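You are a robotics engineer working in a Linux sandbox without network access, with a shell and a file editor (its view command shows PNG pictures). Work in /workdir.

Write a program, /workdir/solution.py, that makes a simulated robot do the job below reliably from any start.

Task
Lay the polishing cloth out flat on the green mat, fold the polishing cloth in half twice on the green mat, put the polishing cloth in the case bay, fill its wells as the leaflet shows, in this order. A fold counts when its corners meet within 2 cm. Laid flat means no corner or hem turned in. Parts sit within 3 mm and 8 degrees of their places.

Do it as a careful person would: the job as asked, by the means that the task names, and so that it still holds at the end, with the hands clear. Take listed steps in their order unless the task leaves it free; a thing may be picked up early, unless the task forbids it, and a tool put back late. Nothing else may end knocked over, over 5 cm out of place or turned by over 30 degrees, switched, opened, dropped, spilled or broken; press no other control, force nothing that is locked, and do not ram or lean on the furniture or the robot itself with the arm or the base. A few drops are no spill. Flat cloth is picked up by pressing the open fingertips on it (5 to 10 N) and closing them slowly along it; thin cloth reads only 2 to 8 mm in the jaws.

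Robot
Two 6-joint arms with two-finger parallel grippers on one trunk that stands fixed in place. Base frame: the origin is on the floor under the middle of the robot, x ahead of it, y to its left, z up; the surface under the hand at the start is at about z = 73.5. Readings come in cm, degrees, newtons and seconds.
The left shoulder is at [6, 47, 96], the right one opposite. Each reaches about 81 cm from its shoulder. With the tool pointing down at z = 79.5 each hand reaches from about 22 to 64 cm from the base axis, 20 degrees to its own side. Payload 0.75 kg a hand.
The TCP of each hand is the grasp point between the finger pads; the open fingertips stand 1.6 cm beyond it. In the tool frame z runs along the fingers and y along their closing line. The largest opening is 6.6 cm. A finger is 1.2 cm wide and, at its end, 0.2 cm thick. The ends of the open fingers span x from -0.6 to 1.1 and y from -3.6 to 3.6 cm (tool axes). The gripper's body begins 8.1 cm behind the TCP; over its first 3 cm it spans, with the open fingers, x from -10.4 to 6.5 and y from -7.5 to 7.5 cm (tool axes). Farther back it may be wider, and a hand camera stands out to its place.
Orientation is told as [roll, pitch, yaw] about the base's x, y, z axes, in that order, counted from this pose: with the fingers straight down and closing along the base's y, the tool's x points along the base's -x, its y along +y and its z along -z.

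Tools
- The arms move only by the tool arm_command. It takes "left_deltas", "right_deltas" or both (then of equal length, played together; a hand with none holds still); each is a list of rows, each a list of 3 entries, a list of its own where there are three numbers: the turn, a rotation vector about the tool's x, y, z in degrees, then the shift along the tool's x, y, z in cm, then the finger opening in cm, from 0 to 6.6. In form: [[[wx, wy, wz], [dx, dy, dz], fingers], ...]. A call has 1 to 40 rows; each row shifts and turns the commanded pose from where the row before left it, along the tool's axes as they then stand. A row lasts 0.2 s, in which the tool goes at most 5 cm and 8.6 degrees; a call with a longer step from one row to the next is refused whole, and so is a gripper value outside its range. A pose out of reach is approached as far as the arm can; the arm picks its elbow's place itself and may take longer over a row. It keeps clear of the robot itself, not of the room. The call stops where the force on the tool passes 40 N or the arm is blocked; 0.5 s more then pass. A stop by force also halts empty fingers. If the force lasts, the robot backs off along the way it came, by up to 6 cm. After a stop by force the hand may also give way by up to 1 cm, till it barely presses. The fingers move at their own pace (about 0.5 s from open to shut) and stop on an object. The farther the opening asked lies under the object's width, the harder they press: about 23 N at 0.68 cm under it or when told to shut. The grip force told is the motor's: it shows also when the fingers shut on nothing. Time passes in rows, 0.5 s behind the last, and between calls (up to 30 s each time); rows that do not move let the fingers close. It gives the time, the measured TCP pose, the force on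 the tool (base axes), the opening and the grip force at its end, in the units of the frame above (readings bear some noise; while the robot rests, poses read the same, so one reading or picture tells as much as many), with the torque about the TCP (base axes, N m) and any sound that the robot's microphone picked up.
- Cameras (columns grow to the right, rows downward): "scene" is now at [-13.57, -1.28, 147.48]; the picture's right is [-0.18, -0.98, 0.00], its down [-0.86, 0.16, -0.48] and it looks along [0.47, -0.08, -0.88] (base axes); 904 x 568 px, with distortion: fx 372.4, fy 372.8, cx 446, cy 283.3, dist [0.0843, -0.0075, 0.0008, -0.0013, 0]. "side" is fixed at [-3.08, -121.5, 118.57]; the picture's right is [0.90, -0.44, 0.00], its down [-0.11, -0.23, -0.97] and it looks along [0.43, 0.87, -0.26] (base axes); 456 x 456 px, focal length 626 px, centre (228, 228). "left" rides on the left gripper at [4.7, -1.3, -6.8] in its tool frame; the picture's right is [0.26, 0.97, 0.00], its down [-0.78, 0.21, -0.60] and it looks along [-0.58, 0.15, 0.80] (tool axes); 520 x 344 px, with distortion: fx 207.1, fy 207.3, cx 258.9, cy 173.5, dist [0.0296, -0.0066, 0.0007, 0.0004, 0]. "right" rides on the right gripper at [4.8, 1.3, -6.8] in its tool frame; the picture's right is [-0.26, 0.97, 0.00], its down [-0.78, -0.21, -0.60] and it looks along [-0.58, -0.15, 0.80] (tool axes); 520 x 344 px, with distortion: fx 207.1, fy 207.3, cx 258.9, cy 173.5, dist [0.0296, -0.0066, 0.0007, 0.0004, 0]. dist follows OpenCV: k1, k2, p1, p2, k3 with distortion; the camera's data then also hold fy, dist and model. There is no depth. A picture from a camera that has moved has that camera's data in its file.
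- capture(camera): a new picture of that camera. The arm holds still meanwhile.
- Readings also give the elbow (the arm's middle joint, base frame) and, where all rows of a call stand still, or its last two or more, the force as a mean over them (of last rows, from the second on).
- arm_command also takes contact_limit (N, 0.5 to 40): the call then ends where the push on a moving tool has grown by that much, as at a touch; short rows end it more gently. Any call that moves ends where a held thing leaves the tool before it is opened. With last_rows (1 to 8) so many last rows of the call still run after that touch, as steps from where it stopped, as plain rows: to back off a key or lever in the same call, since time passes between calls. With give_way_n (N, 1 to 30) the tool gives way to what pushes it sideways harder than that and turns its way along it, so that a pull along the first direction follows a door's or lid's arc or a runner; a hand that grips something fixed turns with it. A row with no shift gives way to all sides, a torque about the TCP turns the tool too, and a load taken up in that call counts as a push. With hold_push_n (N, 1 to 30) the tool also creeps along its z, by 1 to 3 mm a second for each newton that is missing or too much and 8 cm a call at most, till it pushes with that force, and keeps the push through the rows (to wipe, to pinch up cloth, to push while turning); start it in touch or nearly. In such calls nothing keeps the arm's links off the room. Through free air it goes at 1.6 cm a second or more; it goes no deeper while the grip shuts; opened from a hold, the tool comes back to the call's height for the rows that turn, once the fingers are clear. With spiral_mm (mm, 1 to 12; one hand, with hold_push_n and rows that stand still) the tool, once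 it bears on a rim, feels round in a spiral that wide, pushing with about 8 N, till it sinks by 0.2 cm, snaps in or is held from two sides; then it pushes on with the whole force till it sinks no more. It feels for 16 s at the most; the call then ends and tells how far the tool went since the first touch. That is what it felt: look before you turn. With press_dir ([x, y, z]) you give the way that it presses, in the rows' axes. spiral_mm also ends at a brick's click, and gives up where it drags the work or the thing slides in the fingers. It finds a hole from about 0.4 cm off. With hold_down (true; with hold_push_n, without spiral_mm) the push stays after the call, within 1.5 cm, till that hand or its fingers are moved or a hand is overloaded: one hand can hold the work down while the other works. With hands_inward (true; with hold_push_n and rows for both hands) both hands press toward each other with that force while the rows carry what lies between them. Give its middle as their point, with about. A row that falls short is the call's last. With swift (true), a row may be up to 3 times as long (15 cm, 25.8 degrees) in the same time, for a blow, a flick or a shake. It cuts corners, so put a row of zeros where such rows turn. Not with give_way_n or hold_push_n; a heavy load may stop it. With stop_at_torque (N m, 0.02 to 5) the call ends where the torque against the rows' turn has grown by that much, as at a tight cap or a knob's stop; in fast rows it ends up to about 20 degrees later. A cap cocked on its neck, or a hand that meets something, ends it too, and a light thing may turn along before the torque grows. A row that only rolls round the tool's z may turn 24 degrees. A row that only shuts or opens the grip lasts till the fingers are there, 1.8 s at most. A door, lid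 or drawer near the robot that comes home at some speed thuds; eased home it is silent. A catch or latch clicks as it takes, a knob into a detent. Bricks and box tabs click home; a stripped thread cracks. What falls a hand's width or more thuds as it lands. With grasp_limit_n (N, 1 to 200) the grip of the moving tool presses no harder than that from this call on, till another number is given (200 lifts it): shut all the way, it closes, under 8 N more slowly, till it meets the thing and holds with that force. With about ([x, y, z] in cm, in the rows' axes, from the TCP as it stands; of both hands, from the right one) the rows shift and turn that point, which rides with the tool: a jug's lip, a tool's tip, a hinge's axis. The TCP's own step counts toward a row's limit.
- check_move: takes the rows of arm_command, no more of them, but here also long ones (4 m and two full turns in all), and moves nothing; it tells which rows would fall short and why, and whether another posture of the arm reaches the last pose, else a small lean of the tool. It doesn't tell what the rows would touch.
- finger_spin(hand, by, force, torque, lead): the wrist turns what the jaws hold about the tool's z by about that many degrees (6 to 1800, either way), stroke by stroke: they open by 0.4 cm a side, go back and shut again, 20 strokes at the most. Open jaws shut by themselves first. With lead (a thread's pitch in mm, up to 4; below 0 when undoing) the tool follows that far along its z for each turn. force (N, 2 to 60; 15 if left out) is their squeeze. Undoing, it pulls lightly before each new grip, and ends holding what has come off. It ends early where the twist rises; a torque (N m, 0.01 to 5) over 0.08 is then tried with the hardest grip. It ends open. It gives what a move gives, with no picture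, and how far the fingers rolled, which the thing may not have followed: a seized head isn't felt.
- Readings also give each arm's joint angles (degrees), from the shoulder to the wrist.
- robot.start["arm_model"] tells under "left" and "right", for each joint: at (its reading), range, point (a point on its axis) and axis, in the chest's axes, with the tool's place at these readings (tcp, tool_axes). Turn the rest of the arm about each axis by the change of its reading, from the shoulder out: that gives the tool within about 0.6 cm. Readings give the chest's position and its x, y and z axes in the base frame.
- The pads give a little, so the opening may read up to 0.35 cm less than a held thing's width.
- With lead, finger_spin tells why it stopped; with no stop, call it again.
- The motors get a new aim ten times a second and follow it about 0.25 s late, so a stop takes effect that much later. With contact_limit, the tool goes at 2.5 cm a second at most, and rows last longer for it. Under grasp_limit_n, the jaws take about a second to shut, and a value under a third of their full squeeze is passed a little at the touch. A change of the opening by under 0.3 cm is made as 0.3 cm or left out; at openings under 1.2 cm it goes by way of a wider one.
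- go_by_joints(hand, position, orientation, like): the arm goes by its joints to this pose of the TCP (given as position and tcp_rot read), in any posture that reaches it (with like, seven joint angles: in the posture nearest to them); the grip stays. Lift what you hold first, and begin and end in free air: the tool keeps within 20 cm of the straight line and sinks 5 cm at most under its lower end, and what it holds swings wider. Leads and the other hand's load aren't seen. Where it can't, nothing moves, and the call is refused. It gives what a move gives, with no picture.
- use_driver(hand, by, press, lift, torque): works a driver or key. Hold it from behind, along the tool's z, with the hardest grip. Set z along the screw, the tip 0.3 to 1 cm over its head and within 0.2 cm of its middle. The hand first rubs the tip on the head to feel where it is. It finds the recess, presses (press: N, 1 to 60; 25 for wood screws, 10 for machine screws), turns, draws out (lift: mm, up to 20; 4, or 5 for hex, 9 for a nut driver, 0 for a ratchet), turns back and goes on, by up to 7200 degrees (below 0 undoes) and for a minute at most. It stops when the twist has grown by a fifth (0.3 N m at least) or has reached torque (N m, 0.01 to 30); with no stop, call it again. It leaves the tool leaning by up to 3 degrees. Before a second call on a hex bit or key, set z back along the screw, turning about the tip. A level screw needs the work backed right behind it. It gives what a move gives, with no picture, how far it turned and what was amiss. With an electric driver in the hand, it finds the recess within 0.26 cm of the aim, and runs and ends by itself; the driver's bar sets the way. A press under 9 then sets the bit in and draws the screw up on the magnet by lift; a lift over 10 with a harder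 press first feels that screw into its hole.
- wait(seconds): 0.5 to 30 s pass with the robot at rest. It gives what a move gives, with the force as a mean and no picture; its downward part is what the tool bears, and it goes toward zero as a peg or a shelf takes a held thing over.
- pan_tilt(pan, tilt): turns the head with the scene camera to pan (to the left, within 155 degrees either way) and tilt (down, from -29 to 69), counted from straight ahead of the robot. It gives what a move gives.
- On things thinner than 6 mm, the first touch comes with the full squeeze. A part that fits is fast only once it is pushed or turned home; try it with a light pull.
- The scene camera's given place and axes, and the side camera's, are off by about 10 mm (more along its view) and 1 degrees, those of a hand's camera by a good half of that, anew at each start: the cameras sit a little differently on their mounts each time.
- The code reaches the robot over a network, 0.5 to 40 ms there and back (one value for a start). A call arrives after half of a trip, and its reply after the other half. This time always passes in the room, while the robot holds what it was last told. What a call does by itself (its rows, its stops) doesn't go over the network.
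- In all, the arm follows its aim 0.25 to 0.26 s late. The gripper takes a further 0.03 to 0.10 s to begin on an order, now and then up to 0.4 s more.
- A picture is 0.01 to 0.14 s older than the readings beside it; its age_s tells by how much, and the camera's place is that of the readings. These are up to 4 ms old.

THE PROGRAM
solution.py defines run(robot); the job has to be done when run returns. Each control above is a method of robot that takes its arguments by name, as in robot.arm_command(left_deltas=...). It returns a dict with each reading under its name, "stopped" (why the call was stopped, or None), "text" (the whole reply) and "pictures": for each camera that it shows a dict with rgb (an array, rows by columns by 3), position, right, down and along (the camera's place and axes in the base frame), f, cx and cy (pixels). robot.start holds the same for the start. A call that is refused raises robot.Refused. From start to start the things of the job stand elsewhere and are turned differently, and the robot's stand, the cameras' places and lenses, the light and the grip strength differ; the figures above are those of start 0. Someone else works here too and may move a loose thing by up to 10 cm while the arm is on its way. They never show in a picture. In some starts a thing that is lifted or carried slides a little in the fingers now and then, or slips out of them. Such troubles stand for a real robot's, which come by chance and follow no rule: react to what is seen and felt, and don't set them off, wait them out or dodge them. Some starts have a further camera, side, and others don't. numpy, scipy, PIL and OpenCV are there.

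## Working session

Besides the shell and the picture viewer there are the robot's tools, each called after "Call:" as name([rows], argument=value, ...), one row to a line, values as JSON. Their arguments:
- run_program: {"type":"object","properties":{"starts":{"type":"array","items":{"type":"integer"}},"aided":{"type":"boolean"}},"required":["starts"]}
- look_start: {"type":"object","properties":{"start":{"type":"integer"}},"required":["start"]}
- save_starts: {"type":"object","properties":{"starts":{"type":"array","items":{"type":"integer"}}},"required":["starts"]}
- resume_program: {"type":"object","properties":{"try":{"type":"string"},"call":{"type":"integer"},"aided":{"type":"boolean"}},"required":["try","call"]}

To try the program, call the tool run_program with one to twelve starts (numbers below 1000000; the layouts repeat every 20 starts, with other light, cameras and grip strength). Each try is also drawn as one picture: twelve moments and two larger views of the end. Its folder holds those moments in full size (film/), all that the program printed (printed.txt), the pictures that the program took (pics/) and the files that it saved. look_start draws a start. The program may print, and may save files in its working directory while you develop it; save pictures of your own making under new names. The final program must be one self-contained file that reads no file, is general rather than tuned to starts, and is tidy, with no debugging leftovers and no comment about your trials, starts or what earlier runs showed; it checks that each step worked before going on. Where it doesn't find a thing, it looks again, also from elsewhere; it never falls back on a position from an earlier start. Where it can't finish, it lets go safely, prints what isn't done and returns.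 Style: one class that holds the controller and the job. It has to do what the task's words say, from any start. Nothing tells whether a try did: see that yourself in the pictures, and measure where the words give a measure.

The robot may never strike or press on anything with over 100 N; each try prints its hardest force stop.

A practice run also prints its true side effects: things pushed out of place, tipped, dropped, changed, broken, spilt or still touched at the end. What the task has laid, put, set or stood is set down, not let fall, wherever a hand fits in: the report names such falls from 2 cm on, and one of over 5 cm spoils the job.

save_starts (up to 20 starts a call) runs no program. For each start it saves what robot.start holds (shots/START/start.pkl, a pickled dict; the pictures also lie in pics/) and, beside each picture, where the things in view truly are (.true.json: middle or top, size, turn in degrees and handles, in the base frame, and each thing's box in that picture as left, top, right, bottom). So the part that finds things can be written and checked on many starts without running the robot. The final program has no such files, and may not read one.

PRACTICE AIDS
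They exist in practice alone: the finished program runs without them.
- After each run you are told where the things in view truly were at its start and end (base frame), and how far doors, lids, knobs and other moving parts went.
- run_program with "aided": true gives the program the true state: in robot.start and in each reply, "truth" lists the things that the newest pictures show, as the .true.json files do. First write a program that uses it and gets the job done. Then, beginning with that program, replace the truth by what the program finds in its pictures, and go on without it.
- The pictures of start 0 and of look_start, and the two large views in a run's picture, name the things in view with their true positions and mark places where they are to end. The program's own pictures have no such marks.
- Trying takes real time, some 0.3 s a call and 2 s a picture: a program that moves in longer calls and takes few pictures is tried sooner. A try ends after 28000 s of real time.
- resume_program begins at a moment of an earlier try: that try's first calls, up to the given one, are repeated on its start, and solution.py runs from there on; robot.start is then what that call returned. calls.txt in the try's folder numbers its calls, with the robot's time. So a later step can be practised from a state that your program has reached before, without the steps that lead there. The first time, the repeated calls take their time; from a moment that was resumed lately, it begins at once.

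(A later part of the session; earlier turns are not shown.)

```bash
cd /workdir && cat src/45_flat.py
```

```text
    # ----------------------------------------------------- laying it out flat

    def laying_line(self):
        """The y at which to lay the cloth, and the x up to which the hands then reach its far corners."""
        def rated(y):
            spot = self.corner_spot("right", {"tip": vec(self.mat[0] - 15.5, y - 15.5, MAT_Z), "yaw": 45}, INSET)
            x = self.farthest_hem(y)
            return (abs(y - self.mat[1]) + 4 * max(0, self.mat[0] + 12.5 - x)
                    + (20 if spot is None else abs(wrap(yaw_of(spot[1]) - 45, 180)) / 10)), y, x

        self.line = self.line or min(map(rated, self.mat[1] + np.arange(-2.4, 2.5, 0.8)))[1:]
        return self.line

    def farthest_hem(self, y):
        """The x up to which both hands can stroke out the far corners of a cloth whose middle is at y."""
        for x in self.mat[0] + np.arange(13, -2, -0.5):
            points = {h: vec(x - 0.9, y + SIDE[h] * (CLOTH / 2 - 0.9), MAT_Z) for h in HANDS}
            if all(self.stroke_between(h, point, point) for h, point in points.items()):
                break
        return x

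    def square_corners(self, sight):
        """The corners of a cloth that lies about square: far left, near left, near right, far right."""
        return [self.box_corner(sight, way) for way in (45, 135, 225, 315)]

    def is_flat(self, sight, lenience=0):
        corners = self.square_corners(sight)
        tips = np.array([c["tip"] for c in corners])
        hems = norm(tips - np.roll(tips, 1, 0))
        self.trace("flat? area %.0f hems %s angles %s blunt %s over %.1f" % (sight["area"], hems.round(1), np.round([c["angle"] for c in corners]), np.round([c["blunt"] for c in corners], 1), self.overhang(sight)), [])
        return (sight["area"] > 862 - 15 * lenience and hems.min() > 28.5 - lenience / 2
                and all(60 < c["angle"] < 105 and c["blunt"] < 0.8 + lenience / 4 for c in corners)
                and self.overhang(sight) < 0.6 + lenience and abs(wrap(heading(tips[0] - tips[1]))) < 15)

    def is_nearly_flat(self, sight, pulled):
        """Whether pulling the far corners would do: they lie a little short, or the whole cloth lies too near."""
        corners = self.square_corners(sight)
        tips = np.array([c["tip"] for c in corners])
        hanging = tips[:, 0] < self.mat[0] - TABLE_EDGE + 1.5
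        if hanging.any() and sight["area"] > max(600, 0.74 * np.prod(sight["sides"])):
            return True
        return (sight["area"] > (0.85 * np.prod(sight["sides"]) if hanging.any() else 740)
                and norm(tips - np.roll(tips, 1, 0))[[0, 2]].min() > 24.5
                and tips[[0, 3], 0].min() > min(self.mat[0] + 3.5, self.laying_line()[1] - 5)
                and all(hanging[i] or self.corner_doubt(corners[i]) < 1.5 for i in (1, 2))
                and all(self.own_doubt(c) < 2.5 and not (pulled and c["angle"] > 105) for c in corners[::3]))

    def held_doubts(self, corner):
        """The doubts with which this corner was taken, if a hand has just let go of it."""
        return [doubt for point, doubt in self.let_go_at if norm((corner["tip"] - point)[:2]) < 3.2]

    def tries_at(self, corner):
        return sum(norm(corner["tip"] - tip) < 1.5 for tip in self.tried)

    def own_doubt(self, corner):
        """Like corner_doubt, but a good corner stays trusted however the fingers have bent it."""
        return min([self.corner_doubt(corner), 4] + [max(doubt, 0.9) for doubt in self.held_doubts(corner)])

    def drawing_goal(self):
        return vec(np.clip(self.mat[0] - 13, 34, 39), np.clip(self.mat[1] - 12, -5, 4), MAT_Z)

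    def drag(self, hand, lift):
        """Bring the held corner down at the drawing goal, so that the cloth trails behind it.

        With lift, the cloth is first hung up and taken out over the mat.
        """
        goal = self.drawing_goal()
        if lift:
            point, yaw, _ = self.station(hand)
            run = self.on_mat(11, TABLE_END - 3) - goal if hand == "left" else vec(17, 14, 0)
            height = 36 if hand == "left" else 42
            tops = [goal + UP * height + run * share for share in np.arange(1, 0, -0.1)]
            top = next((p for p in tops if self.leaning(hand, p + toward(45) * 2, yaw, 30) is not None), tops[-1])
            self.carry([{hand: (at_height(point, MAT_Z + height), yaw, 0)}, {hand: (top, yaw, 30)}])
        back = heading(self.aim(hand)[0] - goal)
        self.carry([{hand: self.held_station(hand, at_height(goal + toward(back) * gap, z), back)}
                    for gap, z in ((6, MAT_Z + 3), (2.5, MAT_Z + 0.8), (0, MAT_Z + 0.3))])
        self.trace("dragged", [hand])

    def draw_out(self, sight):
        """Draw the cloth across the mat by one corner, which straightens the hems that meet there.

        Best is a corner that points at the goal from afar, since the rest then stays behind and opens out.
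        """
        goal = self.drawing_goal()

        def must_lift(hand, corner):
            way = corner["tip"] - goal
            return hand == "right" or norm(way) < 12 or abs(wrap(heading(way) - corner["yaw"])) > 110

        def cost(option):
            hand, c = option
            place = 5 if must_lift(hand, c) else max(0, (c["tip"] - goal) @ vec(1, 0.8, 0) - 14) / 6
            return min(self.corner_doubt(c), 4) + (hand == "right") + 3 * self.tries_at(c) + place

        options = [(h, c) for c in sight["corners"] for h in HANDS if self.corner_spot(h, c, INSET)]
        if options:
            hand, corner = min(options, key=cost)
            self.trace("draw out %s" % (corner["tip"] - self.mat), [])
            if self.take_corners({hand: corner}):
                self.drag(hand, must_lift(hand, corner))

    def hem_to_take(self, sight, wish, weight):
        """The two corners that look most like the ends of one hem: (cost, corners, way); or None.

        The way is 1 where the cloth lies ahead of that hem and -1 where behind; one against the wish costs weight.
        """
        options = []
        for left, right in permutations(sight["corners"], 2):
            hem = left["tip"] - right["tip"]
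            if norm(hem) < 16 or abs(wrap(heading(hem) - 90)) > 75:
                continue
            line = right["tip"] + hem * np.linspace(0.1, 0.9, 9)[:, None]
            astray = norm(line[:, None] - sight["outline"]).min(1).max()
            way = -np.sign(np.cross(hem, sight["outline"].mean(0) - right["tip"])[2])
            cost = (sum(self.own_doubt(c) + 2 * self.tries_at(c) for c in (left, right)) + astray / 4
                    + max((28.5 - norm(hem)) / 3, min((norm(hem) - 29.5) * 1.2, 5), 0) + weight * (way != wish)
                    + 1.5 * (not self.held_doubts(left) + self.held_doubts(right)))
            options.append((cost, {"left": left, "right": right}, way))
        options.sort(key=lambda option: option[0])
        return next((option for option in options if self.corner_spots(option[1], INSET)), None)

    def hem_stations(self, x, y, height, span, way, least=0):
        """Both hands on a hem that lies across at x, with the cloth toward way (1 ahead, -1 behind)."""
        return {h: self.held_station(h, vec(x, y + SIDE[h] * span / 2, MAT_Z + height), -SIDE[h] * (90 - 45 * way),
                                     least) for h in HANDS}

    def laying_path(self, span, way):
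        """The stations that lay the cloth down from its hanging height, trailing toward way; or None.

        Trailing behind, it is let down beside the table and drawn up over the edge, which smooths it. Trailing
        ahead, it is swung out and drawn a long way, which unrolls whatever is turned under.
        """
        (y, farthest), height, x = self.laying_line(), CLOTH + 4 + 1.5 * way, self.mat[0]
        far, brink = min(x + 10.5, farthest - 2), x - TABLE_EDGE - 4
        near = next(at for at in np.arange(brink + 6.5, x, 0.5)
                    if all(self.leaning(h, vec(at - 0.5, y + SIDE[h] * 14, MAT_Z + 1)) is not None for h in HANDS))
        for short in np.arange(0, 15, 0.5):
            if way < 0:
                steps = ((x - 14, height, 25), (brink, height, 10), (brink, 20, 0), (brink + 12, 10, 0),
                         (far - short - 9, 3.5, 0), (far - short + 0.3, 1.8, 0), (far - short, 0.3, 0))
            else:
                out = x + 15 - short
                steps = ((out - 12, height, 25), (out, height, 25), (out - 10, 26, 20), (near + 8, 10, 0),
                         (near + 2, 4, 0), (near, 1.2, 0))
            path = [self.hem_stations(at, y + max(0, span - CLOTH) / 2, z, span, way, lean) for at, z, lean in steps]
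            if self.ways_along(path[:2], 1) and self.ways_along(path[-2:], 1) and self.ways_along(path, 2):
                return path
        return None

    def lay_out(self, corners, way):
        """Hang the cloth from two corners and lay it down trailing toward way; gives the way it was laid, or 0.

        Where they prove not to be the ends of a hem, it is drawn over the table's edge to bare true corners.
        """
        path = self.take_corners(corners, TIP_INSET) and self.laying_path(CLOTH - 1, way)
        if not path:
            return 0
        x, y, height = (path[0]["left"][0] + path[0]["right"][0]) / 2 - UP * (MAT_Z - 0.5)
        lifted = {h: (point + UP * 4, yaw, lean) for h, (point, yaw, lean) in zip(HANDS, map(self.station, HANDS))}
        gap = min(self.hand_gap() - 0.5, 25.5)
        if not (self.carry([lifted, self.hem_stations(x, y, CLOTH - 7, min(gap, 24), way, 25)], 3.5)
                and self.carry([self.hem_stations(x, y, height, gap, way, 25)], 1.4)):
            return 0
        span = self.draw_taut(lambda span: self.hem_stations(x, y, height, span, way, 25), gap + 1, 44, 3.45 + 0.35 * way)
        self.trace("hang %.1f way %d" % (span, way), HANDS)
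        way = way if 25 < span < 31.5 else -1
        path = self.holds_all() and self.laying_path(span + 0.8, way)
        legs = path and (((path[:3], 3), (path[3:], 2.2)) if way < 0 else ((path[:1], 1), (path[1:3], 4.6), (path[3:], 2.2)))
        if not (legs and all(self.carry(*leg) and self.holds_all() for leg in legs)):
            return 0
        self.trace("laid", HANDS)
        self.let_go(*HANDS, opening=3.6)
        return way

    def stroke_between(self, hand, start, end):
        """How the shut fingertips can stroke the mat from start to end: (start, axes, end); or None."""
        far = max(start, end, key=lambda p: norm(p - self.shoulder[hand])) - UP * 1.2
        out = self.bearing(hand, far)
        for change in sorted(range(-90, 91, 30), key=abs):
            leaning = [turn(toward(out - 90) * lean) @ tool_axes(out + change) for lean in range(0, 47, 3)]
            leaning = [axes for axes in leaning if self.reaches(hand, far, axes, 1.5)]
            axes = next((axes for margin in (4, 2.5, 1.5) for axes in leaning if self.reaches(hand, far, axes, margin)), None)
            if axes is not None and min(self.clearance(p, axes, 0) for p in (start, end)) > 0.8:
                return start + UP * (0.1 + 0.49 * np.sin(np.radians(lean_of(axes)))), axes, end
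        return None

    def corner_stroke(self, hand, corner, near, goal):
        """The stroke (start, axes, end) that brings a far corner to goal; None if there is none.

        Where the corner is out of reach, the fingertips push it ahead from a place on the side hem toward near.
        """
        inward = toward(-135 * SIDE[hand]) * 1.3
        for back, short in [(0, 0), (0, 0.4), (0, 0.8)] + [(back, 0.4) for back in np.arange(1.5, 20, 1.5)]:
            aside = vec(0, -SIDE[hand] * min(back / 10, 0.7), 0)
            start = inward + aside + unit(near - corner["tip"]) * back if back else toward(corner["yaw"]) * 1.3
            stroke = self.stroke_between(hand, at_height(corner["tip"] + start, MAT_Z),
                                         goal + inward + aside - vec(back + short, 0, 0))
            if stroke is not None:
                return stroke
        return None

    def stroke(self, plan):
        """Press the shut fingertips on the cloth and slide them along {hand: (start, axes, end)}."""
        self.approach({h: (point + UP * 4.5, axes) for h, (point, axes, _) in plan.items()}, 0)
        self.touch_down({h: plan[h][:2] for h in plan})
        self.correct_touch({h: plan[h][:2] for h in plan}, 0.45)
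        self.slide({h: plan[h][2] for h in plan})
        self.lift_off(*plan)

    def pull_corners(self, sight):
        """Stroke the far corners out to where they belong, which draws the whole cloth onto the mat.

        Where that is out of reach, corners that have just been let go are first smoothed as far as the hands get.
        """
        far_left, near_left, near_right, far_right = self.square_corners(sight)
        corners, near = {"left": far_left, "right": far_right}, np.array([near_left["tip"], near_right["tip"]])
        middle = vec(np.clip(near[:, 0].max() + CLOTH + 0.2, self.mat[0] + 12.4, self.mat[0] + 17),
                     np.clip(near[:, 1].mean(), self.mat[1] - 2.4, self.mat[1] + 2), MAT_Z)
        if self.held_doubts(far_right) and self.laying_line()[1] < self.mat[0] + 12:
            middle[:2] = self.laying_line()[::-1]
        self.let_go_at = []

        def strokes():
            plan = {h: self.corner_stroke(h, corners[h], behind, middle + vec(0, SIDE[h] * (CLOTH / 2 + 0.1), 0))
                    for h, behind in zip(HANDS, near)}
            return None if None in plan.values() else plan

        plan = strokes()
        if plan is None:
            return
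        self.approach({h: (point + UP * 6, axes) for h, (point, axes, _) in plan.items()}, OPEN)
        corners = {h: self.corner_from_hand(h, corners[h]) for h in HANDS}
        plan = None if None in corners.values() else strokes()
        if plan is None:
            return
        self.trace("strokes %s" % [((p - self.mat)[:2].round(1), (e - self.mat)[:2].round(1)) for p, _, e in plan.values()], [])
        self.stroke(plan)

    def spread_sides(self, sight):
        """Stroke the side hems apart a little behind the far corners, which opens the pleats left by the fingers."""
        far_left, near_left, near_right, far_right = (corner["tip"] for corner in self.square_corners(sight))
        across = unit(near_left - near_right)

        def strokes(edges):
            plan = {}
            for h, edge in edges.items():
                start = at_height(edge - across * SIDE[h] * 1.3, MAT_Z)
                end = start + across * (((near_left + near_right) / 2 - start) @ across + SIDE[h] * (CLOTH / 2 - 0.9))
                plan[h] = self.stroke_between(h, start, end)
            return None if None in plan.values() else plan

        places = [{"left": far_left + unit(near_left - far_left) * back, "right": far_right + unit(near_right - far_right) * back}
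                  for back in (6, 7.5, 4.5, 9, 11)]
        edges = next(filter(strokes, places), None)
        if edges is None:
            return
        self.approach({h: (point + UP * 6, axes) for h, (point, axes, _) in strokes(edges).items()}, OPEN)
        found = {h: self.edge_near(self.look_placed(h), edges[h], -across * SIDE[h]) for h in HANDS}
        if all(edge is not None for edge in found.values()):
            plan = strokes(found) or strokes(edges)
            if plan:
                self.trace("spread %s" % [((p - self.mat)[:2].round(1), (e - self.mat)[:2].round(1)) for p, _, e in plan.values()], [])
                self.stroke(plan)

    def open_strip(self, sight):
        """Stroke a once folded cloth's upper corners back and lay it out by the lower ones; gives as lay_out does."""
        corners = {h: self.box_corner(sight, 45 * SIDE[h]) for h in HANDS}
        plan = {h: self.stroke_between(h, *(at_height(corners[h]["tip"] + toward(-135 * SIDE[h]) * inset, MAT_Z)
                                            for inset in (3, 6.8))) for h in HANDS}
        if None not in plan.values():
            self.stroke(plan)
        return self.lay_out(corners, -1)

    def open_square(self, sight):
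        """Hang a twice folded cloth up by the top layer of its open corner, and draw it out."""
        corner = self.box_corner(sight, self.fold_heading + 135)
        options = [(hand, inset) for inset in (2.3, 3.5, 5, 8, 11) for hand in HANDS if self.corner_spot(hand, corner, inset + 0.8)]
        if options and self.take_corners({options[0][0]: corner}, options[0][1]):
            self.drag(options[0][0], True)

    def unfold(self, sight):
        """Open a cloth that lies folded; gives the way that it was laid out, or 0."""
        laid = 0
        if sight["area"] < 330:
            self.open_square(sight)
        elif sight["sides"][0] < 19.5 and np.ptp(sight["outline"][:, 0]) < 21:
            laid = self.open_strip(sight)
        self.put_down()
        return laid

    def lay_flat(self, laid):
        """Lay the cloth out till it is seen to lie flat on the mat; gives that sight, or None.

        laid is the way that it has just been laid out, or 0.
        """
        pulls, spread = 0, False
        for attempt in range(60):
            sight = self.see_cloth()
            if sight is None or self.is_flat(sight, min(0.5 * (attempt // 8 + max(0, pulls - 1)), 1.5)):
                return sight
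            if pulls < 3 and self.is_nearly_flat(sight, pulls):
                if laid and not spread and min(c["angle"] for c in self.square_corners(sight)[::3]) < 77:
                    spread = True
                    self.spread_sides(sight)
                else:
                    pulls += 1
                    self.pull_corners(sight)
                continue
            hem = self.hem_to_take(sight, -laid or -1, 6 if laid else 2)
            self.trace("hem %s" % (hem and (round(hem[0], 1), hem[2]),), [])
            laid, pulls, spread = 0, 0, False
            if hem and hem[0] < (13 if self.tried else 2.5):
                laid = self.lay_out(*hem[1:])
            else:
                self.draw_out(sight)
            self.put_down()
        return None
```

```bash
cd /workdir && cat src/50_fold.py src/30_cloth_sight.py
```

```text
    # --------------------------------------------------------------- folding

    def level_spot(self, hand, point, yaw, least=0, skew=0, margin=2.4):
        """A pose on the mat with level fingertips, or None.

        It leans along its yaw as the reach needs, and turns up to skew away from the shoulder where that helps.
        """
        options = []
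        for change in np.arange(0, skew + 1, 10):
            turned = yaw + change * np.sign(wrap(self.bearing(hand, point) - yaw))
            for lean in range(least, 43, 2):
                spot = at_height(point, MAT_Z + 0.1 + 0.49 * np.sin(np.radians(lean))), tool_axes(turned, lean)
                if self.reaches(hand, spot[0] - UP * 1.2, spot[1], margin):
                    if self.clearance(*spot, 4.8) > 0.6:
                        options.append((lean + change, spot))
                    break
        return min(options, key=lambda option: option[0])[1] if options else None

    def look_placed(self, hand):
        """A hand's picture, with the arm's error learnt anew from the mat's edges in it."""
        camera = self.look(hand)
        change, seen = self.fit_camera(camera, self.mat_edges(), (12, 5, 2), vec(0.5, 0.5, 0.4, 1.5, 1.5, 1.5))
        if np.sort(seen.reshape(4, -1).sum(1))[1] >= 5:
            self.note_arm_error(hand, camera["read"], self.pose_behind(self.moved(camera, change)))
        return self.mounted(camera, self.true_pose(hand, *camera["read"]))

    def edge_middle(self, camera, middle, inward):
        """The middle of a full-length edge of the cloth, as this camera shows it near middle; or None.

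        What the edge lacks of its length lies in waves, most of them in its far half.
        """
        outline = self.cloth_outline(camera)
        if outline is None:
            return None
        along = np.cross(UP, inward)
        along *= np.sign(along[0])
        u, v = ((outline[0][outline[1]] - middle) @ axis for axis in (along, inward))
        near = v[(abs(u) < 3) & (abs(v) < 3)]
        if len(near) < 8:
            return None
        v = v - np.median(near)
        ends = [u[(abs(u - end * CLOTH / 2) < 3) & (v > 1.2) & (v < 4.5)] for end in (1, -1)]
        if min(len(end) for end in ends) < 6:
            return None
        far, close = (np.median(end) for end in ends)
        self.trace("edge %.2f" % (far - close), [])
        slack = max(0, CLOTH + 0.2 - (far - close))
        return middle + along * ((far + close) / 2 + slack * 0.3) + inward * np.median(near)

    def ridge_stations(self, centre, across, span, height, least=0):
        """Both hands facing each other on a ridge that runs from right to left with the heading across."""
        return {h: self.held_station(h, at_height(centre + toward(across) * SIDE[h] * span / 2, MAT_Z + height),
                                     across + 90 + 90 * SIDE[h], least) for h in HANDS}

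    def edge_near(self, camera, point, inward):
        """The point moved along inward onto the cloth's edge, as this camera shows it; or None."""
        outline = self.cloth_outline(camera, point)
        if outline is None:
            return None
        u, v = ((outline[0][outline[1]] - point) @ axis for axis in (np.cross(UP, inward), inward))
        near = v[(abs(u) < 3) & (abs(v) < 2.5)]
        return point + inward * np.median(near) if len(near) >= 8 else None

    def bare_band(self, camera, hem, across):
        """How far the upper hem lies back from the lower one: it shows as a faint step from dark to light."""
        back, aside = np.meshgrid(np.arange(0.2, 3.2, 0.05), np.arange(-1.5, 1.6, 0.1))
        points = hem - across * back[..., None] + np.cross(UP, across) * aside[..., None]
        light = np.log(self.sample(camera["rgb"], self.project(camera, points)) @ vec(1, 0.5, 0) + 5).mean(0)
        steps = light[4:] - light[:-4]
        return back[0, 1 + (steps - np.convolve(steps, np.ones(21) / 21, "same")).argmax()]

    def ridge_path(self, end, across, span, way, least):
        """The stations that hang a doubled cloth up by its ridge, swing it out and lay it, the ridge at end."""
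        return [self.ridge_stations(end - toward(way) * back, across, span, height, least)
                for back, height in ((13, 17), (19, 15.5), (11, 8.3), (5, 3.5), (0, 1.2))]

    def strip_spots(self, hem, fold, far):
        """Where to take the once folded cloth, with the hand far on the lower hem and the other one near the fold.

        Gives (effort, {hand: spot}); the effort is endless where the hands do not get there together.
        """
        across, near = heading(hem - fold), OTHER[far]
        first = self.level_spot(far, hem - toward(across) * 0.1, across, 0, 0, 1.7)
        options = [(np.inf, None)]
        for skew in (0, 10, 20, 30, 45) if first else ():
            for least in range(18, 43, 4):
                second = self.level_spot(near, fold + toward(across) * 0.62, across - SIDE[near] * skew, least, 0, 1.7)
                apart = self.hands_apart(first, second) if second else 0
                if apart > 2:
                    effort = lean_of(first[1]) + skew + lean_of(second[1]) / 2 + 12 * max(0, 3 - apart) + 8 * (far == "right")
                    options.append((effort, {far: first, near: second}))
        return min(options, key=lambda option: option[0])

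    def take_sides(self, sight):
        """Pinch the flat cloth at the middles of its side hems; True if both hold."""
        middles = {h: (self.box_corner(sight, 45 * SIDE[h])["tip"] + self.box_corner(sight, 135 * SIDE[h])["tip"]) / 2
                   for h in HANDS}
        inward = {h: unit(middles[OTHER[h]] - middles[h]) for h in HANDS}
        for force in (15, 17):
            self.approach({h: (p + UP * 14, self.leaning(h, p + UP * 14, heading(inward[h]))) for h, p in middles.items()}, OPEN)
            spots = {}
            for h in middles:
                middle = self.edge_middle(self.look_placed(h), middles[h], inward[h])
                middle = middles[h] if middle is None else middle
                spots[h] = self.level_spot(h, middle + inward[h] * 1.2, heading(inward[h]) - 13, 0, 30)
                self.grip_turn[h] = 0
            if None in spots.values():
                return False
            self.approach({h: (point + UP * 4, axes) for h, (point, axes) in spots.items()}, 4.8)
            if self.pinch(spots, force):
                return True
            middles = {h: middles[h] for h in HANDS if not self.holds(h)}
        return False

    def fold_once(self, sight):
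        """Lift the flat cloth by the middles of its side hems and lay it down doubled; True if it was laid."""
        if not self.take_sides(sight):
            return False
        left, right = (self.pose(h)[0] for h in HANDS)
        span, centre, across = self.hand_gap(), (left + right) / 2, left - right

        def path(end, span):
            stations = self.ridge_path(end, 90, span, 180, 20)
            return stations[:-1] + [self.ridge_stations(end, 90, span, 1.0)]

        def cost(end):
            effort = min(self.strip_spots(end + vec(13.8, 0, 0), end - vec(1.4, 0, 0), h)[0] for h in HANDS)
            off = abs(end[1] - self.mat[1])
            return min(effort, 200) + off + max(0, off - 3) * 8 + 40 * max(0, 1 - self.room_along(path(end, span + 0.5)))

        end = min((vec(max(self.mat[0] - 16.6, 32), self.mat[1] + y, MAT_Z) for y in (-3.6, -3, -2, -1, 0, 1, 2, 3, 3.6)), key=cost)
        self.trace("strip at %s cost %.0f" % (end - self.mat, cost(end)), [])
        if not self.carry([self.ridge_stations(centre, heading(across), span, z) for z in (8, 17)] + path(end, span)[:1], 1.7):
            return False
        span = self.draw_taut(lambda span: path(end, span)[0], span, span + 6, 1.9)
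        if not (self.holds_all() and self.carry(path(end, span)[1:], 3.5)):
            return False
        self.trace("laid", HANDS)
        self.let_go(*HANDS)
        return True

    def take_strip(self, sight):
        """Pinch the once folded cloth across its middle; gives the heading from its fold to its hems, or None.

        A pinch takes one layer only, so the upper hem is first stroked back to bare the lower one, on which it rides.
        """
        hem, fold = ((self.box_corner(sight, way)["tip"] + self.box_corner(sight, -way)["tip"]) / 2 for way in (45, 135))
        across, far = unit(hem - fold), min(HANDS, key=lambda h: self.strip_spots(hem, fold, h)[0])
        near, spots = OTHER[far], self.strip_spots(hem, fold, far)[1]
        if spots is None:
            return None

        def hover(hand, height, back=0.0, aside=0.0, opening=None):
            point = spots[hand][0] + UP * height - across * back + np.cross(UP, across) * SIDE[hand] * aside
            return {hand: (point, spots[hand][1], opening)}

        self.approach({h: hover(h, 13, 5)[h][:2] for h in HANDS}, OPEN)
        for h in HANDS:
            self.look_placed(h)
        self.trace("far %s scene %s %s" % (far, hem - self.mat, fold - self.mat), [])
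        bare = 0
        for _ in range(3):
            self.play(self.route([{**hover(far, 4, bare + 1.3, 0, 4.6), **hover(near, 7, 3, 11, 4.3)}], 3))
            self.touch_down({far: hover(far, 0, bare + 1.3)[far][:2]})
            self.slide({far: self.pose(far)[0] - across * (1.85 - bare * 0.7)})
            self.lift_off(far)
            self.play(self.route([hover(far, 4, opening=4.3)] * 3, 3))
            camera = self.look(far)
            hem = self.edge_near(camera, hem, across)
            if hem is None:
                return None
            bare = self.bare_band(camera, hem, across)
            self.trace("R bare %.2f" % bare, [])
            if bare > 0.85:
                break
        self.play(self.route([hover(near, 4)] * 3, 3))
        fold = self.edge_near(self.look(near), fold, across)
        if fold is None:
            return None
        spots = self.strip_spots(hem, fold, far)[1] or spots
        self.trace("hem %s fold %s width %.2f" % (hem - self.mat, fold - self.mat, (hem - fold) @ across), [])
        if not self.pinch(spots, 13, 0.2) and self.lenience:
            again = {h: spot for h, spot in spots.items() if not self.holds(h)}
            self.play(self.route([{h: (point + UP * 4, axes, 4.3) for h, (point, axes) in again.items()}] * 3, 3))
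            for h, (point, axes) in again.items():
                edge = self.edge_near(self.look(h), hem if h == far else fold, across)
                if edge is not None:
                    again[h] = (at_height(edge + across * (-0.25 if h == far else 0.75), point[2]), axes)
            if not self.pinch(again, 15, 0.2):
                return None
        both_layers = self.reading[near + "_opening"] > 0.215
        return heading(across) if self.holds_all() and (both_layers or self.lenience) else None

    def fold_again(self, sight):
        """Hang the once folded cloth up by its middle and lay it down with the new fold toward the case."""
        taken = self.take_strip(sight)
        if taken is None:
            return False
        held = {h: self.aim(h) for h in HANDS}
        middle = (held["left"][0] + held["right"][0]) / 2
        self.trace("apart %.1f" % self.hands_apart(held["left"], held["right"]), HANDS)

        def poses(centre, across, z, wish=0):
            rotation, way = turn(UP * (across - taken)), {}
            for h, (point, axes) in held.items():
                point = at_height(centre, MAT_Z + z) + rotation @ at_height(point - middle, 0)
                rolls = sorted(range(-45, 46, 3), key=lambda roll: abs(roll - wish))
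                rolled = (turn(toward(across) * roll) @ rotation @ axes for roll in rolls)
                way[h] = (point, next((axes for axes in rolled if self.reaches(h, point, axes, 1.7)), None), None)
            return way

        def possible(ways):
            return all(all(way[h][1] is not None for h in HANDS) and self.hands_apart(*(way[h][:2] for h in HANDS)) > 1
                       for way in ways)

        def path(end, across):
            return [poses(end + toward(across + 90) * back, across, z, ROLL * share)
                    for back, z, share in ((13, 18.5, 0), (18, 16.5, 0), (10.5, 8.3, 0.5), (5, 3.5, 1), (0, 1.4, 1))]

        def cost(place):
            end, across = place
            square = np.array([end + toward(across) * side + toward(across + 90) * back for side in (-8, 8) for back in (-0.5, 15.2)])
            if np.abs((square - self.mat) @ self.mat_axes)[:, :2].max() > MAT / 2 - 0.2:
                return np.inf
            last = poses(end, across, 1.4, ROLL)
            if not possible([last]) or self.level_spot("right", end + toward(across + 90) * 1.5, across, 0, 10) is None:
                return np.inf
            room = min(self.clearance(*last[h][:2], 3) for h in HANDS)
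            rolls = [rotvec(last[h][1] @ (turn(UP * (across - taken)) @ held[h][1]).T) @ toward(across) for h in HANDS]
            self.rolls = rolls
            return (abs(across) / 5 + (ROLL - min(rolls)) / 6
                    - (end - self.mat) @ vec(0.4, 0.1, 0) + 40 * max(0, 1 - room))

        places = [(self.on_mat(x, y), across) for x in np.arange(-9, 1, 1.5) for y in range(-14, 3, 2) for across in (-15, 0, 15, 30, 45)]
        place = next((place for place in sorted(places, key=cost) if cost(place) < np.inf and possible(path(*place))), None)
        if place is None:
            return False
        ways, hung = path(*place), poses(middle, taken, 17.5)
        self.trace("R square at %s %d cost %.0f rolls %s" % (place[0] - self.mat, place[1], cost(place), np.round(self.rolls)), [])
        if not self.play(self.route([poses(middle, taken, 8), hung], 1.5)):
            return False
        self.across = taken
        self.peek('hung')
        if not (self.play(self.route(ways[:1], 2)) and self.holds_all() and self.play(self.route(ways[1:], 3))):
            return False
        for _ in range(2):
            self.steer({h: ways[-1][h][:2] for h in HANDS})
        self.across = place[1]
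        self.trace("laid", HANDS)
        self.peek('laid')
        self.let_go(*HANDS, opening=1.4, away=toward(place[1] - 90) * 2.3 + UP * 0.8)
        self.fold_heading = place[1] - 90
        return True

    def take_fold(self, sight, bite):
        """Pinch the folded cloth bite deep at the middle of its last fold; gives (that middle, inward), or None.

        A pinch that misses the inner layer has only pulled at the top one, which is then stroked back.
        """
        ends = [self.box_corner(sight, self.fold_heading + way)["tip"] for way in (45, -45)]
        middle, yaw = (ends[0] + ends[1]) / 2, heading(ends[0] - ends[1])
        inward = toward(yaw + 90)
        spot = self.level_spot("right", middle + inward * 0.7, yaw, 0, 10)
        if spot is None:
            return None
        self.approach({"right": (middle + UP * 7, spot[1])}, OPEN)
        middle = self.edge_near(self.look_placed("right"), middle, inward)
        spot = None if middle is None else self.level_spot("right", middle + inward * (bite - 0.6) / 2, yaw, 0, 10)
        if spot is None:
            return None
        self.approach({"right": (spot[0] + UP * 4.5, spot[1])}, bite + 0.6)
        if self.pinch({"right": spot}, 15) and self.reading["right_opening"] > 0.26 - 0.04 * self.lenience:
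            self.grip_turn["right"] = yaw_of(spot[1]) - heading(inward)
            return middle, inward
        self.put_down()
        for hand in HANDS[::-1]:
            stroke = self.stroke_between(hand, *(at_height(middle + inward * inset, MAT_Z) for inset in (9, 10.4)))
            if stroke:
                if hand == "left":
                    self.park("right")
                self.stroke({hand: stroke})
                break
        return None

    def stow_cloth(self, sight, bite):
        """Pinch the folded cloth's last fold and draw it over the case's rim into the bay."""
        if not (self.survey() and self.place_by_case()):
            return False
        hand, case_error = "right", self.arm_errors["right"][-1]
        taken = self.take_fold(sight, bite)
        if taken is None:
            return False
        self.arm_errors[hand].append(case_error)
        tail, stations = taken[0] + taken[1] * 11, []
        for x, y, z in ((4.5, 14, 4.5), (3.5, 7, 4.5), (1.8, 0, 4.5), (1.2, -4, 3), (1, -6.8, 2)):
            point = at_height(self.bay() + vec(x, y, 0), MAT_Z + z)
            while self.leaning(hand, point - UP, None) is None or lean_of(self.leaning(hand, point - UP, None)) > 40:
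                point = point - toward(self.bearing(hand, point)) * 0.5
            tail = point + unit(at_height(tail - point, 0)) * 11
            stations.append({hand: self.held_station(hand, point, heading(tail - point))})
        if not self.carry(stations, 1.5):
            return False
        self.steer({hand: (point, self.aim(hand)[1])})
        self.trace("laid", [hand])
        self.let_go(hand, opening=3)
        self.fold_heading = -90
        return True

    # ------------------------------------------------------ seeing the cloth

    def behind_fingers(self, camera):
        """The pixels of a hand's picture that its fingers cover."""
        point, axes = self.pose_behind(camera)
        gap = self.reading[camera["name"] + "_opening"] / 2
        shape = np.array([[x, gap + y, z] for xs, ys, z in (((-0.6, 0.6), (-0.1, 0.3), 0.1), ((-2.4, 1.7), (0, 2.4), -5))
                          for x in xs for y in ys])
        covered = np.zeros(camera["rgb"].shape[:2], np.uint8)
        for side in (1, -1):
            pixels = self.project(camera, point + (shape * vec(1, side, 1)) @ axes.T)
            cv2.fillConvexPoly(covered, cv2.convexHull(np.clip(pixels, -999, 1999).astype(np.int32)), 1)
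        return covered

    def cloth_outline(self, camera, centre=None, z=MAT_Z + 0.1):
        """The cloth's outline from above, anticlockwise in steps of 0.2, and which of it is in plain view.

        With a centre, only the part near it. None if no cloth shows.
        """
        if centre is None:
            cell, (x, y) = 0.125, np.meshgrid(np.arange(-30, 32, 0.125), np.arange(-24, 52, 0.125))
        else:
            middle = (centre - self.mat) @ self.mat_axes
            cell, (x, y) = 0.06, np.meshgrid(*(middle[i] + np.arange(-11, 11, 0.06) for i in (0, 1)))
        ground = np.stack([x, y, np.full_like(x, z - MAT_Z)], -1) @ self.mat_axes.T + self.mat
        pixels = self.project(camera, ground)
        rgb = cv2.GaussianBlur(self.sample(camera["rgb"], pixels), (0, 0), 1)
        plain = 1 - (self.behind_fingers(camera) if camera["name"] in HANDS else 0 * camera["rgb"][..., 0])
        plain = (self.sample(plain.astype(np.float32), pixels) > 0.99).astype(np.uint8)
        red, blue = self.chroma(rgb)
        over_mat = np.maximum(abs(x), abs(y)) < MAT / 2 - 0.6
        mask = np.where(over_mat, (red > 0.06) & (rgb[..., 0] > 35), (red > 0.29) & (red - blue > 0.62)) & plain
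        mask = cv2.morphologyEx(mask, cv2.MORPH_CLOSE, np.ones((5, 5), np.uint8))
        outlines = cv2.findContours(mask, cv2.RETR_EXTERNAL, cv2.CHAIN_APPROX_NONE)[0]
        outline = max(outlines, key=cv2.contourArea, default=None)
        if outline is None or cv2.contourArea(outline) * cell ** 2 < (60 if centre is None else 6):
            return None
        if cv2.contourArea(outline, oriented=True) < 0:
            outline = outline[::-1]
        cells = outline[:, 0, 1], outline[:, 0, 0]
        plain = cv2.erode(plain, np.ones((7, 7), np.uint8), borderValue=0)[cells]
        points = sum(np.roll(ground[cells], shift, 0) for shift in (-2, -1, 0, 1, 2)) / 5
        length = np.r_[0, np.cumsum(norm(np.roll(points, -1, 0) - points))]
        stations = np.arange(0, length[-1], 0.2)
        points = np.stack([np.interp(stations, length[:-1], points[:, i]) for i in range(3)], -1)
        return points, np.interp(stations, length[:-1], plain) > 0.9

    @staticmethod
    def corners_of(outline):
        """The outline's corners: tip, inward heading, angle, blunt (tip to outline) and both straight runs."""
        points, plain = outline
        ahead, behind = (unit(np.roll(points, shift, 0) - points) for shift in (-12, 12))
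        sharp = np.where(np.cross(ahead, behind)[:, 2] > 0, (ahead * behind).sum(1), -1)
        peaks = sharp >= np.max([np.roll(sharp, shift) for shift in range(-10, 11)], 0)
        corners = []
        for i in np.flatnonzero(peaks & (sharp > -0.75) & plain):
            lines = []
            for way in (1, -1):
                run = (i + way * np.arange(4, 160)) % len(points)
                near = points[run[:15]][plain[run[:15]]]
                if len(near) < 7:
                    break
                along = np.linalg.svd(near - near.mean(0))[2][0]
                along = along * np.sign(along @ (near[-1] - near[0]))
                off = np.abs(np.cross(along, points[run] - near.mean(0))[:, 2])
                bent = np.flatnonzero(off > 0.25 + 0.016 * np.arange(len(run)))
                lines.append((near.mean(0), along, 0.2 * (4 + (bent[0] if len(bent) else len(run)))))
            if len(lines) < 2 or lines[0][1] @ lines[1][1] < -0.95:
                continue
            (a, u, run_ahead), (b, v, run_behind) = lines
            tip = a + u * np.cross(b - a, v)[2] / np.cross(u, v)[2] if u @ v < 0.95 else points[i] - u
            blunt = norm(points - tip).min()
            corners.append({"tip": tip if blunt < 0.8 else points[i], "yaw": heading(u + v), "blunt": blunt,
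                            "angle": np.degrees(np.arccos(u @ v)), "runs": (run_ahead, run_behind)})
        return corners

    @staticmethod
    def corner_doubt(corner):
        """How unlike a true corner of the cloth this is; under 1 it is a good one."""
        return (abs(corner["angle"] - 88) / 25 + max(0, corner["blunt"] - 0.3) / 0.4
                + max(0, 6 - min(corner["runs"])) / 4 + max(0, 12 - max(corner["runs"])) / 20)

    def sight_of(self, outline):
        """The cloth's outline, its corners (the best first), its area and its enclosing box."""
        flat = outline[0][:, :2].astype(np.float32)
        box = cv2.minAreaRect(flat)
        return {"outline": outline[0], "corners": sorted(self.corners_of(outline), key=self.corner_doubt),
                "area": cv2.contourArea(flat), "sides": sorted(box[1]),
                "box": np.array([at_height(p, MAT_Z) for p in cv2.boxPoints(box)])}

    def see_cloth(self):
        """The sight of the cloth round the mat or else in the bay; None if it does not show."""
        for camera in self.scene_views():
            outline = self.cloth_outline(camera) or self.cloth_outline(camera, self.bay(), FLOOR_Z + 0.6)
            sight = outline and self.sight_of(outline)
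            if sight and sight["area"] > 60:
                return sight
        return None

    def layer_step(self, camera, outline, way):
        """How plainly the hem of an upper layer shows, in percent, inside the edge that faces the heading way."""
        inside = np.zeros(camera["rgb"].shape[:2], np.float32)
        cv2.fillPoly(inside, [self.project(camera, outline).round().astype(np.int32)], 1)
        middle, steps = outline.mean(0), []
        band = grid(3.5, 9, 0.1).reshape(-1, 71, 3) + vec(((outline - middle) @ toward(way)).max() - 2.5, 0, 0)
        for slant in range(-12, 13, 4):
            pixels = self.project(camera, middle + band @ turn(UP * (way + slant)).T)
            light = np.log(self.sample(camera["rgb"], pixels) @ vec(1, 0.5, 0) + 5)
            shown = cv2.erode(1.0 * (self.sample(inside, pixels) > 0.99), np.ones((9, 9)))
            fine, broad = (cv2.GaussianBlur(light * shown, (0, 0), width, sigmaY=1)
                           / (cv2.GaussianBlur(shown, (0, 0), width, sigmaY=1) + 1e-6) for width in (0.8, 2.5))
            steps.append(np.abs(cv2.blur((fine - broad) * shown, (1, 50))).max())
        return 100 * max(steps)

    def box_corner(self, sight, way):
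        """The cloth's corner that lies farthest along the heading way; its doubt is high if it is amiss."""
        ideal = max(sight["box"], key=lambda p: p @ toward(way))
        corner = min(sight["corners"], key=lambda c: norm(c["tip"] - ideal), default=None)
        if corner is None or norm(corner["tip"] - ideal) > 4:
            return {"tip": ideal, "yaw": way + 180, "blunt": 4, "angle": 90, "runs": (0, 0)}
        return corner

    def overhang(self, sight):
        return np.abs((sight["outline"] - self.mat) @ self.mat_axes)[:, :2].max() - MAT / 2

    def corner_from_hand(self, hand, corner):
        """The same corner as the hand's camera shows it, or None if the cloth's edge is not there."""
        outline = self.cloth_outline(self.look_placed(hand), corner["tip"])
        if outline is None:
            return None

        def unlike(other):
            return norm(other["tip"] - corner["tip"]) / 3 + abs(wrap(other["yaw"] - corner["yaw"])) / 60

        best = min(self.corners_of(outline), key=unlike, default=None)
        if best and unlike(best) < 1.3:
            return best
        near = outline[0][outline[1] & (norm(outline[0] - corner["tip"]) < 3.5)]
        return dict(corner, tip=near[(near @ toward(corner["yaw"])).argmin()]) if len(near) else None
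```

```bash
cd /workdir && cat tmp/exp_d.py; cat rs.sh lg2.sh; ls runs | tail -14; ./rs.sh 107 260
```

```text
import sys; sys.path.insert(0,'/workdir')
from dev import *
from dev import print
import traceback
class Timeout(Exception): pass
class X(Dev):
    LIMIT=720
    across=0
    def see_cloth(s):
        if s.robot.clock>s.LIMIT: raise Timeout()
        s.sight=super().see_cloth(); return s.sight
    def is_flat(s,sight,lenience=0):
        r=super().is_flat(sight,lenience)
        if r: report(s,'flat@%.0f'%s.robot.clock,sight)
        return r
    def trace(s,tag,hands):
        super().trace(tag,hands)
        if tag.startswith('hang '): s.span=tag.split()[1]
        if tag=='pinch': s.ops='/'.join('%.2f'%s.reading[h+'_opening'] for h in hands)
    def draw_out(s,sight): print('R draw'); return super().draw_out(sight)
    def open_strip(s,sight): print('R unfold-strip'); return super().open_strip(sight)
    def open_square(s,sight): s.ops='-'; super().open_square(sight); print('R unfold-square',s.ops,'@%.0f'%s.robot.clock)
    def lay_out(s,c,way): s.span='-'; r=super().lay_out(c,way); print('R',('AB'[int(r>0)] if r else 'AB'[int(way>0)]+'-fail')+'@%.0f%s/%s'%(s.robot.clock,'(b)' if r and r!=way else '',s.span)); return r
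    def spread_sides(s,sight): print('R spread'); return super().spread_sides(sight)
    def pull_corners(s,sight): print('R pull'); return super().pull_corners(sight)
    def attempt(s,step,*a):
        res=[]; s.ops='-'; n=step.__name__; limit,s.LIMIT=s.LIMIT,1e9 if n!='fold_once' else s.LIMIT
        r=super().attempt(lambda *x:res.append(step(*x)),*a); s.LIMIT=limit; c=s.corners()
        sp='' if c is None or n=='fold_once' or r is None or r['area']>330 else 'SP %.2f'%norm(c[:,None]-c[None]).max()
        print('R',n,res[0],s.ops,r and 'a%.0f %s'%(r['area'],np.round(r['sides'],1)),sp,'@%.0f #%d'%(s.robot.clock,s.k-1))
        if c is None or r is None: return r
        if n=='fold_once': c=c[np.argsort(c[:,1])]; print('fold1 gaps',norm(c[0]-c[1]).round(1),norm(c[2]-c[3]).round(1))
        if n=='fold_again' and res[0]: d=(c-c.mean(0))@turn(UP*s.across); print('square along',d[:,0].round(1),'out',d[:,1].round(1))
        return r
    def corners_meet(s):
        r=super().corners_meet(); save_pic(s,s.last_camera,'bay%02d'%s.k); print('R MEET',r); return r
    def release_part(s):
        super().release_part(); cam=s.look('right')
        pickle.dump((s.name,dict(cam,rgb=np.clip(cam['rgb'],0,255).astype(np.uint8)),{k:v for k,v in s.__dict__.items() if k not in('robot','last_camera','sight','scene_cam') and not callable(v)},s.robot.truth),open(f'rel_{len(glob.glob("rel_*.pkl")):02d}.pkl','wb'))
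    def fill_well(s,name):
        s.name=name; s.LIMIT=1e9; t=s.robot.clock; r=super().fill_well(name); s.park(); cam=s.snap(name)
        ts=[t for t in s.robot.truth or [] if t['name']==(name if 'filter' not in name else 'colour filter')]
        tt=min(ts,key=lambda t:norm((np.array(t['centre'])+s.offset()-s.seat(name))[:2])) if ts else None
        print('R part',name,r,'%.0fs'%(s.robot.clock-t),'true foot',tt and (tt['foot_top_z'][0],tt['tilt']))
        return r
class Y(X):
    def corners_meet(s): return super().corners_meet() and START%2==1 and s.robot.clock<420
def run(robot):
    s=Dev(robot); s.__class__=Y
    try: s.work()
    except Timeout: print('R timeout')
    except Exception: print(traceback.format_exc())
    finally: s.held=None; s.look_away()
#!/bin/bash
for d in runs/$1*; do echo "== ${d#runs/} L$((${d##*start}%20))"; grep -E '^R |^\[[0-9]*\] R (neat|stands)|Error' $d/log.txt | sed 's/^\[[0-9]*\] //; s/^R //; s/  */ /g; s/\[ /[/g; s/ lnrf.* top / top /; s/ t=.*//; s/fold_once True/F1/; s/fold_again True/F2/; s/fold_again/F2/; s/stow_cloth/stow/; s/true foot//' | cut -c1-${2:-130} | awk '/^(draw|pull|spread|A[-@]|B[-@]|F1|F2|stow|unfold|flat|neat|stands|part)/{if($0~/^unfold/)printf "\n  "; printf "%s; ",$0; next}{printf "%s; ",$0}'; echo " [stops f$(grep -c 'STOP.*force' $d/log.txt) l$(grep -c 'STOP.*left the' $d/log.txt) s$(grep -c 'short by' $d/log.txt)]"; done
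#!/bin/bash
cat runs/$1*/log.txt | grep -v '^    area' | sed 's/ F \[[^]]*\]//g; s/ gf [0-9.]*//g; s/ t=[0-9.]*//; s/  */ /g' | cut -c1-${2:-200}
106_start594
106_start599
107_start600
107_start601
107_start603
107_start605
107_start606
107_start607
107_start609
107_start611
107_start613
107_start614
107_start617
107_start618
== 107_start600 L0
draw; A@99/27.8; spread; flat@139 a862 top 0.8 over 0.1 #3; F1 0.26/0.19 a438 [15.1 30.1] @172 #4; F2 0.26/0.26 a221 [15.1 15.8] SP 1.44 @224 #5; stow True 0.42 a228 [15.5 15.8] SP 0.71 @256 #6; neat? step 0.42 angle 92 blunt 0.1 sides [15.2 15.5]; MEET True; 
  unfold-square - @261; draw; draw; draw; draw; draw; draw; draw; draw; draw; draw; draw; draw; draw; draw; draw; draw; draw; draw; draw; draw; draw; draw; draw; draw; draw; draw; draw; draw; draw; draw; draw; draw; draw; draw; draw; draw; draw; draw; draw; draw; draw; draw; draw; draw; draw; draw; draw; draw; draw; draw; draw; draw; draw; draw; draw; draw; draw; draw; draw; draw;  [stops f3 l0 s0]
== 107_start601 L1
draw; A@99/28.3; spread; pull; pull; pull; B@258/29.0; B@306/28.6; B@350/25.4; A@398/29.1; pull; pull; pull; A@470/25.0; pull; pull; pull; draw; A@583/33.9; pull; pull; pull; A-fail@617/-; pull; pull; pull; A-fail@644/-; pull; pull; pull; draw; A-fail@728/-; timeout;  [stops f1 l1 s0]
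== 107_start603 L3
draw; A@101/36.6; B@148/28.4; A-fail@185/31.1; A@264/39.7; B@313/29.7; pull; flat@340 a886 top 0.7 over -0.7 #7; F1 0.27/0.23 a446 [15.2 30.2] @374 #8; F2 False 0.00/0.29 a413 [16.4 28.9] @419 #9; 
  unfold-strip; A@477/30.0; pull; flat@511 a882 top 0.9 over -1.7 #11; F1 0.23/0.99 a415 [14.4 30.7] @548 #12; 
  unfold-strip; A@612/42.8; B@664/28.8; pull; flat@691 a883 top 1.2 over -1.1 #15; timeout;  [stops f2 l2 s0]
== 107_start605 L5
draw; A-fail@100/32.5; draw; A@240/30.5; pull; pull; flat@303 a855 top 1.2 over -0.9 #6; F1 0.29/0.21 a443 [15.1 30.5] @342 #7; F2 0.26/0.23 a214 [15.5 15.9] SP 4.59 @395 #8; stow True 0.39 a218 [15.7 16.5] SP 4.32 @432 #9; neat? step 1.27 angle 90 blunt 4.0 sides [8.9 19. ]; MEET False; 
  unfold-square 0.31 @464; draw; B@552/28.4; pull; B@623/29.8; pull; B@695/29.1; pull; B@772/29.2; timeout;  [stops f3 l0 s0]
== 107_start606 L6
draw; A@95/29.1; spread; flat@126 a865 top 0.8 over 0.0 #3; F1 0.23/0.29 a446 [15.3 30.3] @159 #4; F2 0.27/0.25 a233 [15.3 16.1] SP 1.36 @213 #5; stow True 0.38 a242 [16.1 16.1] SP 0.96 @247 #6; neat? step 0.50 angle 87 blunt 0.4 sides [15.5 15.6]; MEET True; 
  unfold-square - @252; draw; draw; draw; draw; draw; draw; draw; draw; draw; draw; draw; draw; draw; draw; draw; draw; draw; draw; draw; draw; draw; draw; draw; draw; draw; draw; draw; draw; draw; draw; draw; draw; draw; draw; draw; draw; draw; draw; draw; draw; draw; draw; draw; draw; draw; draw; draw; draw; draw; draw; draw; draw; draw; draw; draw; draw; draw; draw; draw; draw;  [stops f0 l0 s1]
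== 107_start607 L7
draw; A-fail@91/-; A-fail@159/-; A-fail@214/-; A@274(b)/38.8; B@336/28.6; pull; pull; pull; A@438/39.2; B@501/27.9; pull; flat@530 a865 top 1.1 over 0.1 #12; F1 0.22/0.24 a451 [15.2 31.3] @565 #13; 
  unfold-strip; A@630/29.2; B@677/27.8; pull; B-fail@710/-; B-fail@711/-; B-fail@712/-; draw; timeout;  [stops f3 l0 s0]
== 107_start609 L9
draw; A@97/30.0; pull; pull; flat@159 a878 top 0.6 over -1.0 #4; F1 0.23/0.23 a449 [15.4 30.5] @193 #5; F2 False 0.24/0.00 a405 [15.1 28.3] @242 #6; 
  unfold-strip; A@301/29.6; flat@305 a864 top 0.9 over 0.5 #7; F1 0.24/0.23 a447 [15.1 31.2] @340 #8; F2 False 0.28/0.18 a397 [15.7 27.7] @390 #9; 
  unfold-strip; A@454/29.6; pull; pull; flat@511 a879 top 0.6 over -1.2 #12; F1 0.23/0.28 a451 [15.4 30.5] @545 #13; F2 0.22/0.26 a226 [15.4 15.9] SP 1.48 @606 #14; stow True 0.41 a242 [16. 16.2] SP 1.30 @638 #15; neat? step 0.33 angle 87 blunt 0.3 sides [15.3 15.9]; MEET True; 
  unfold-square 0.19 @673; A-fail@728/43.9; timeout;  [stops f1 l2 s0]
== 107_start611 L11
draw; A@94/27.5; spread; pull; pull; flat@192 a865 top 0.7 over -1.0 #5; F1 0.21/0.24 a436 [15. 30.2] @225 #6; F2 0.18/0.24 a231 [15.2 15.9] SP 2.16 @285 #7; stow True 0.42 a224 [15.7 16. ] SP 1.46 @318 #8; neat? step 0.54 angle 90 blunt 0.2 sides [15.2 15.6]; MEET True; stands 0.07 seen 62 like 0.84; part dust blower True 48s  (73.9, 0); stands 0.35 seen 24 like 0.80; part lens spray True 47s  (73.9, 0); stands 0.09 seen 69 like 0.62; part dusting brush True 53s  (73.9, 0); stands 0.22 seen 39 like 0.86; part swab tube True 47s  (73.9, 0); stands 0.68 seen 43 like 0.32; part grease pot True 49s  (73.9, 0); stands 0.07 seen 75 like 0.99; part green filter True 42s  (73.9, 0); stands 0.12 seen 48 like 1.00; part red filter True 44s  (73.9, 0);  [stops f0 l1 s0]
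== 107_start613 L13
draw; A@97/28.4; spread; pull; pull; flat@186 a866 top 0.7 over -1.6 #5; F1 0.27/0.24 a433 [15.2 29.7] @226 #6; 
  unfold-strip; A@282/29.8; pull; pull; flat@338 a872 top 0.7 over -1.2 #9; F1 0.27/0.20 a442 [15.1 30.7] @372 #10; F2 False 0.00/0.20 a407 [15.7 29.1] @417 #11; 
  unfold-strip; A-fail@462/31.0; A-fail@521/29.8; A@606/41.5; draw; A-fail@640/-; B@680/26.3; pull; pull; timeout;  [stops f0 l1 s0]
== 107_start614 L14
draw; A@104/43.0; draw; A@207/36.5; B@260/28.4; pull; flat@292 a869 top 0.6 over -1.2 #6; F1 0.22/0.27 a443 [15.1 30.3] @325 #7; F2 False 0.22/0.21 a388 [15.5 26.8] @366 #8; 
  unfold-strip; A@433/28.9; pull; pull; pull; flat@517 a856 top 0.8 over -2.0 #12; F1 0.25/0.20 a472 [17.2 33.2] @550 #13; 
  unfold-strip; A-fail@574/-; B@628/28.1; A@677/29.1; pull; pull; timeout;  [stops f2 l1 s11]
== 107_start617 L17
draw; A@92/28.7; pull; flat@124 a871 top 0.7 over -1.5 #3; F1 0.23/0.27 a447 [15.2 30.1] @158 #4; F2 False 0.15/0.19 a393 [15.8 27.1] @221 #5; 
  unfold-strip; A@276/29.1; pull; flat@304 a876 top 0.5 over -1.5 #7; F1 0.23/0.27 a423 [15. 29.9] @338 #8; 
  unfold-strip; A@409/43.0; B@475/29.2; A@586/42.5; B@637/28.8; pull; flat@666 a874 top 1.5 over -0.9 #13; F1 0.27/0.27 a422 [15.1 30.2] @699 #14; 
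  unfold-strip; A-fail@722/-; timeout;  [stops f4 l0 s48]
== 107_start618 L18
draw; A@89/28.3; spread; flat@125 a871 top 0.8 over -0.1 #3; F1 0.22/0.22 a451 [15.1 30.2] @158 #4; F2 0.70/0.22 a234 [15.3 16. ] SP 2.06 @211 #5; stow False 0.19 a234 [15.8 15.9] SP 2.86 @258 #6; stow True 0.32 a226 [15.5 16. ] SP 2.81 @301 #7; neat? step 3.07 angle 93 blunt 0.7 sides [15.4 15.9]; MEET False; 
  unfold-square - @306; draw; draw; draw; draw; A@480/28.0; spread; flat@511 a874 top 0.9 over 0.5 #14; F1 0.29/0.22 a447 [15.1 30.4] @545 #15; F2 0.16/0.26 a234 [15.5 16.2] SP 2.14 @597 #16; 
  unfold-square 0.29 @622; A@670/27.7; spread; pull; timeout;  [stops f1 l3 s2]
```

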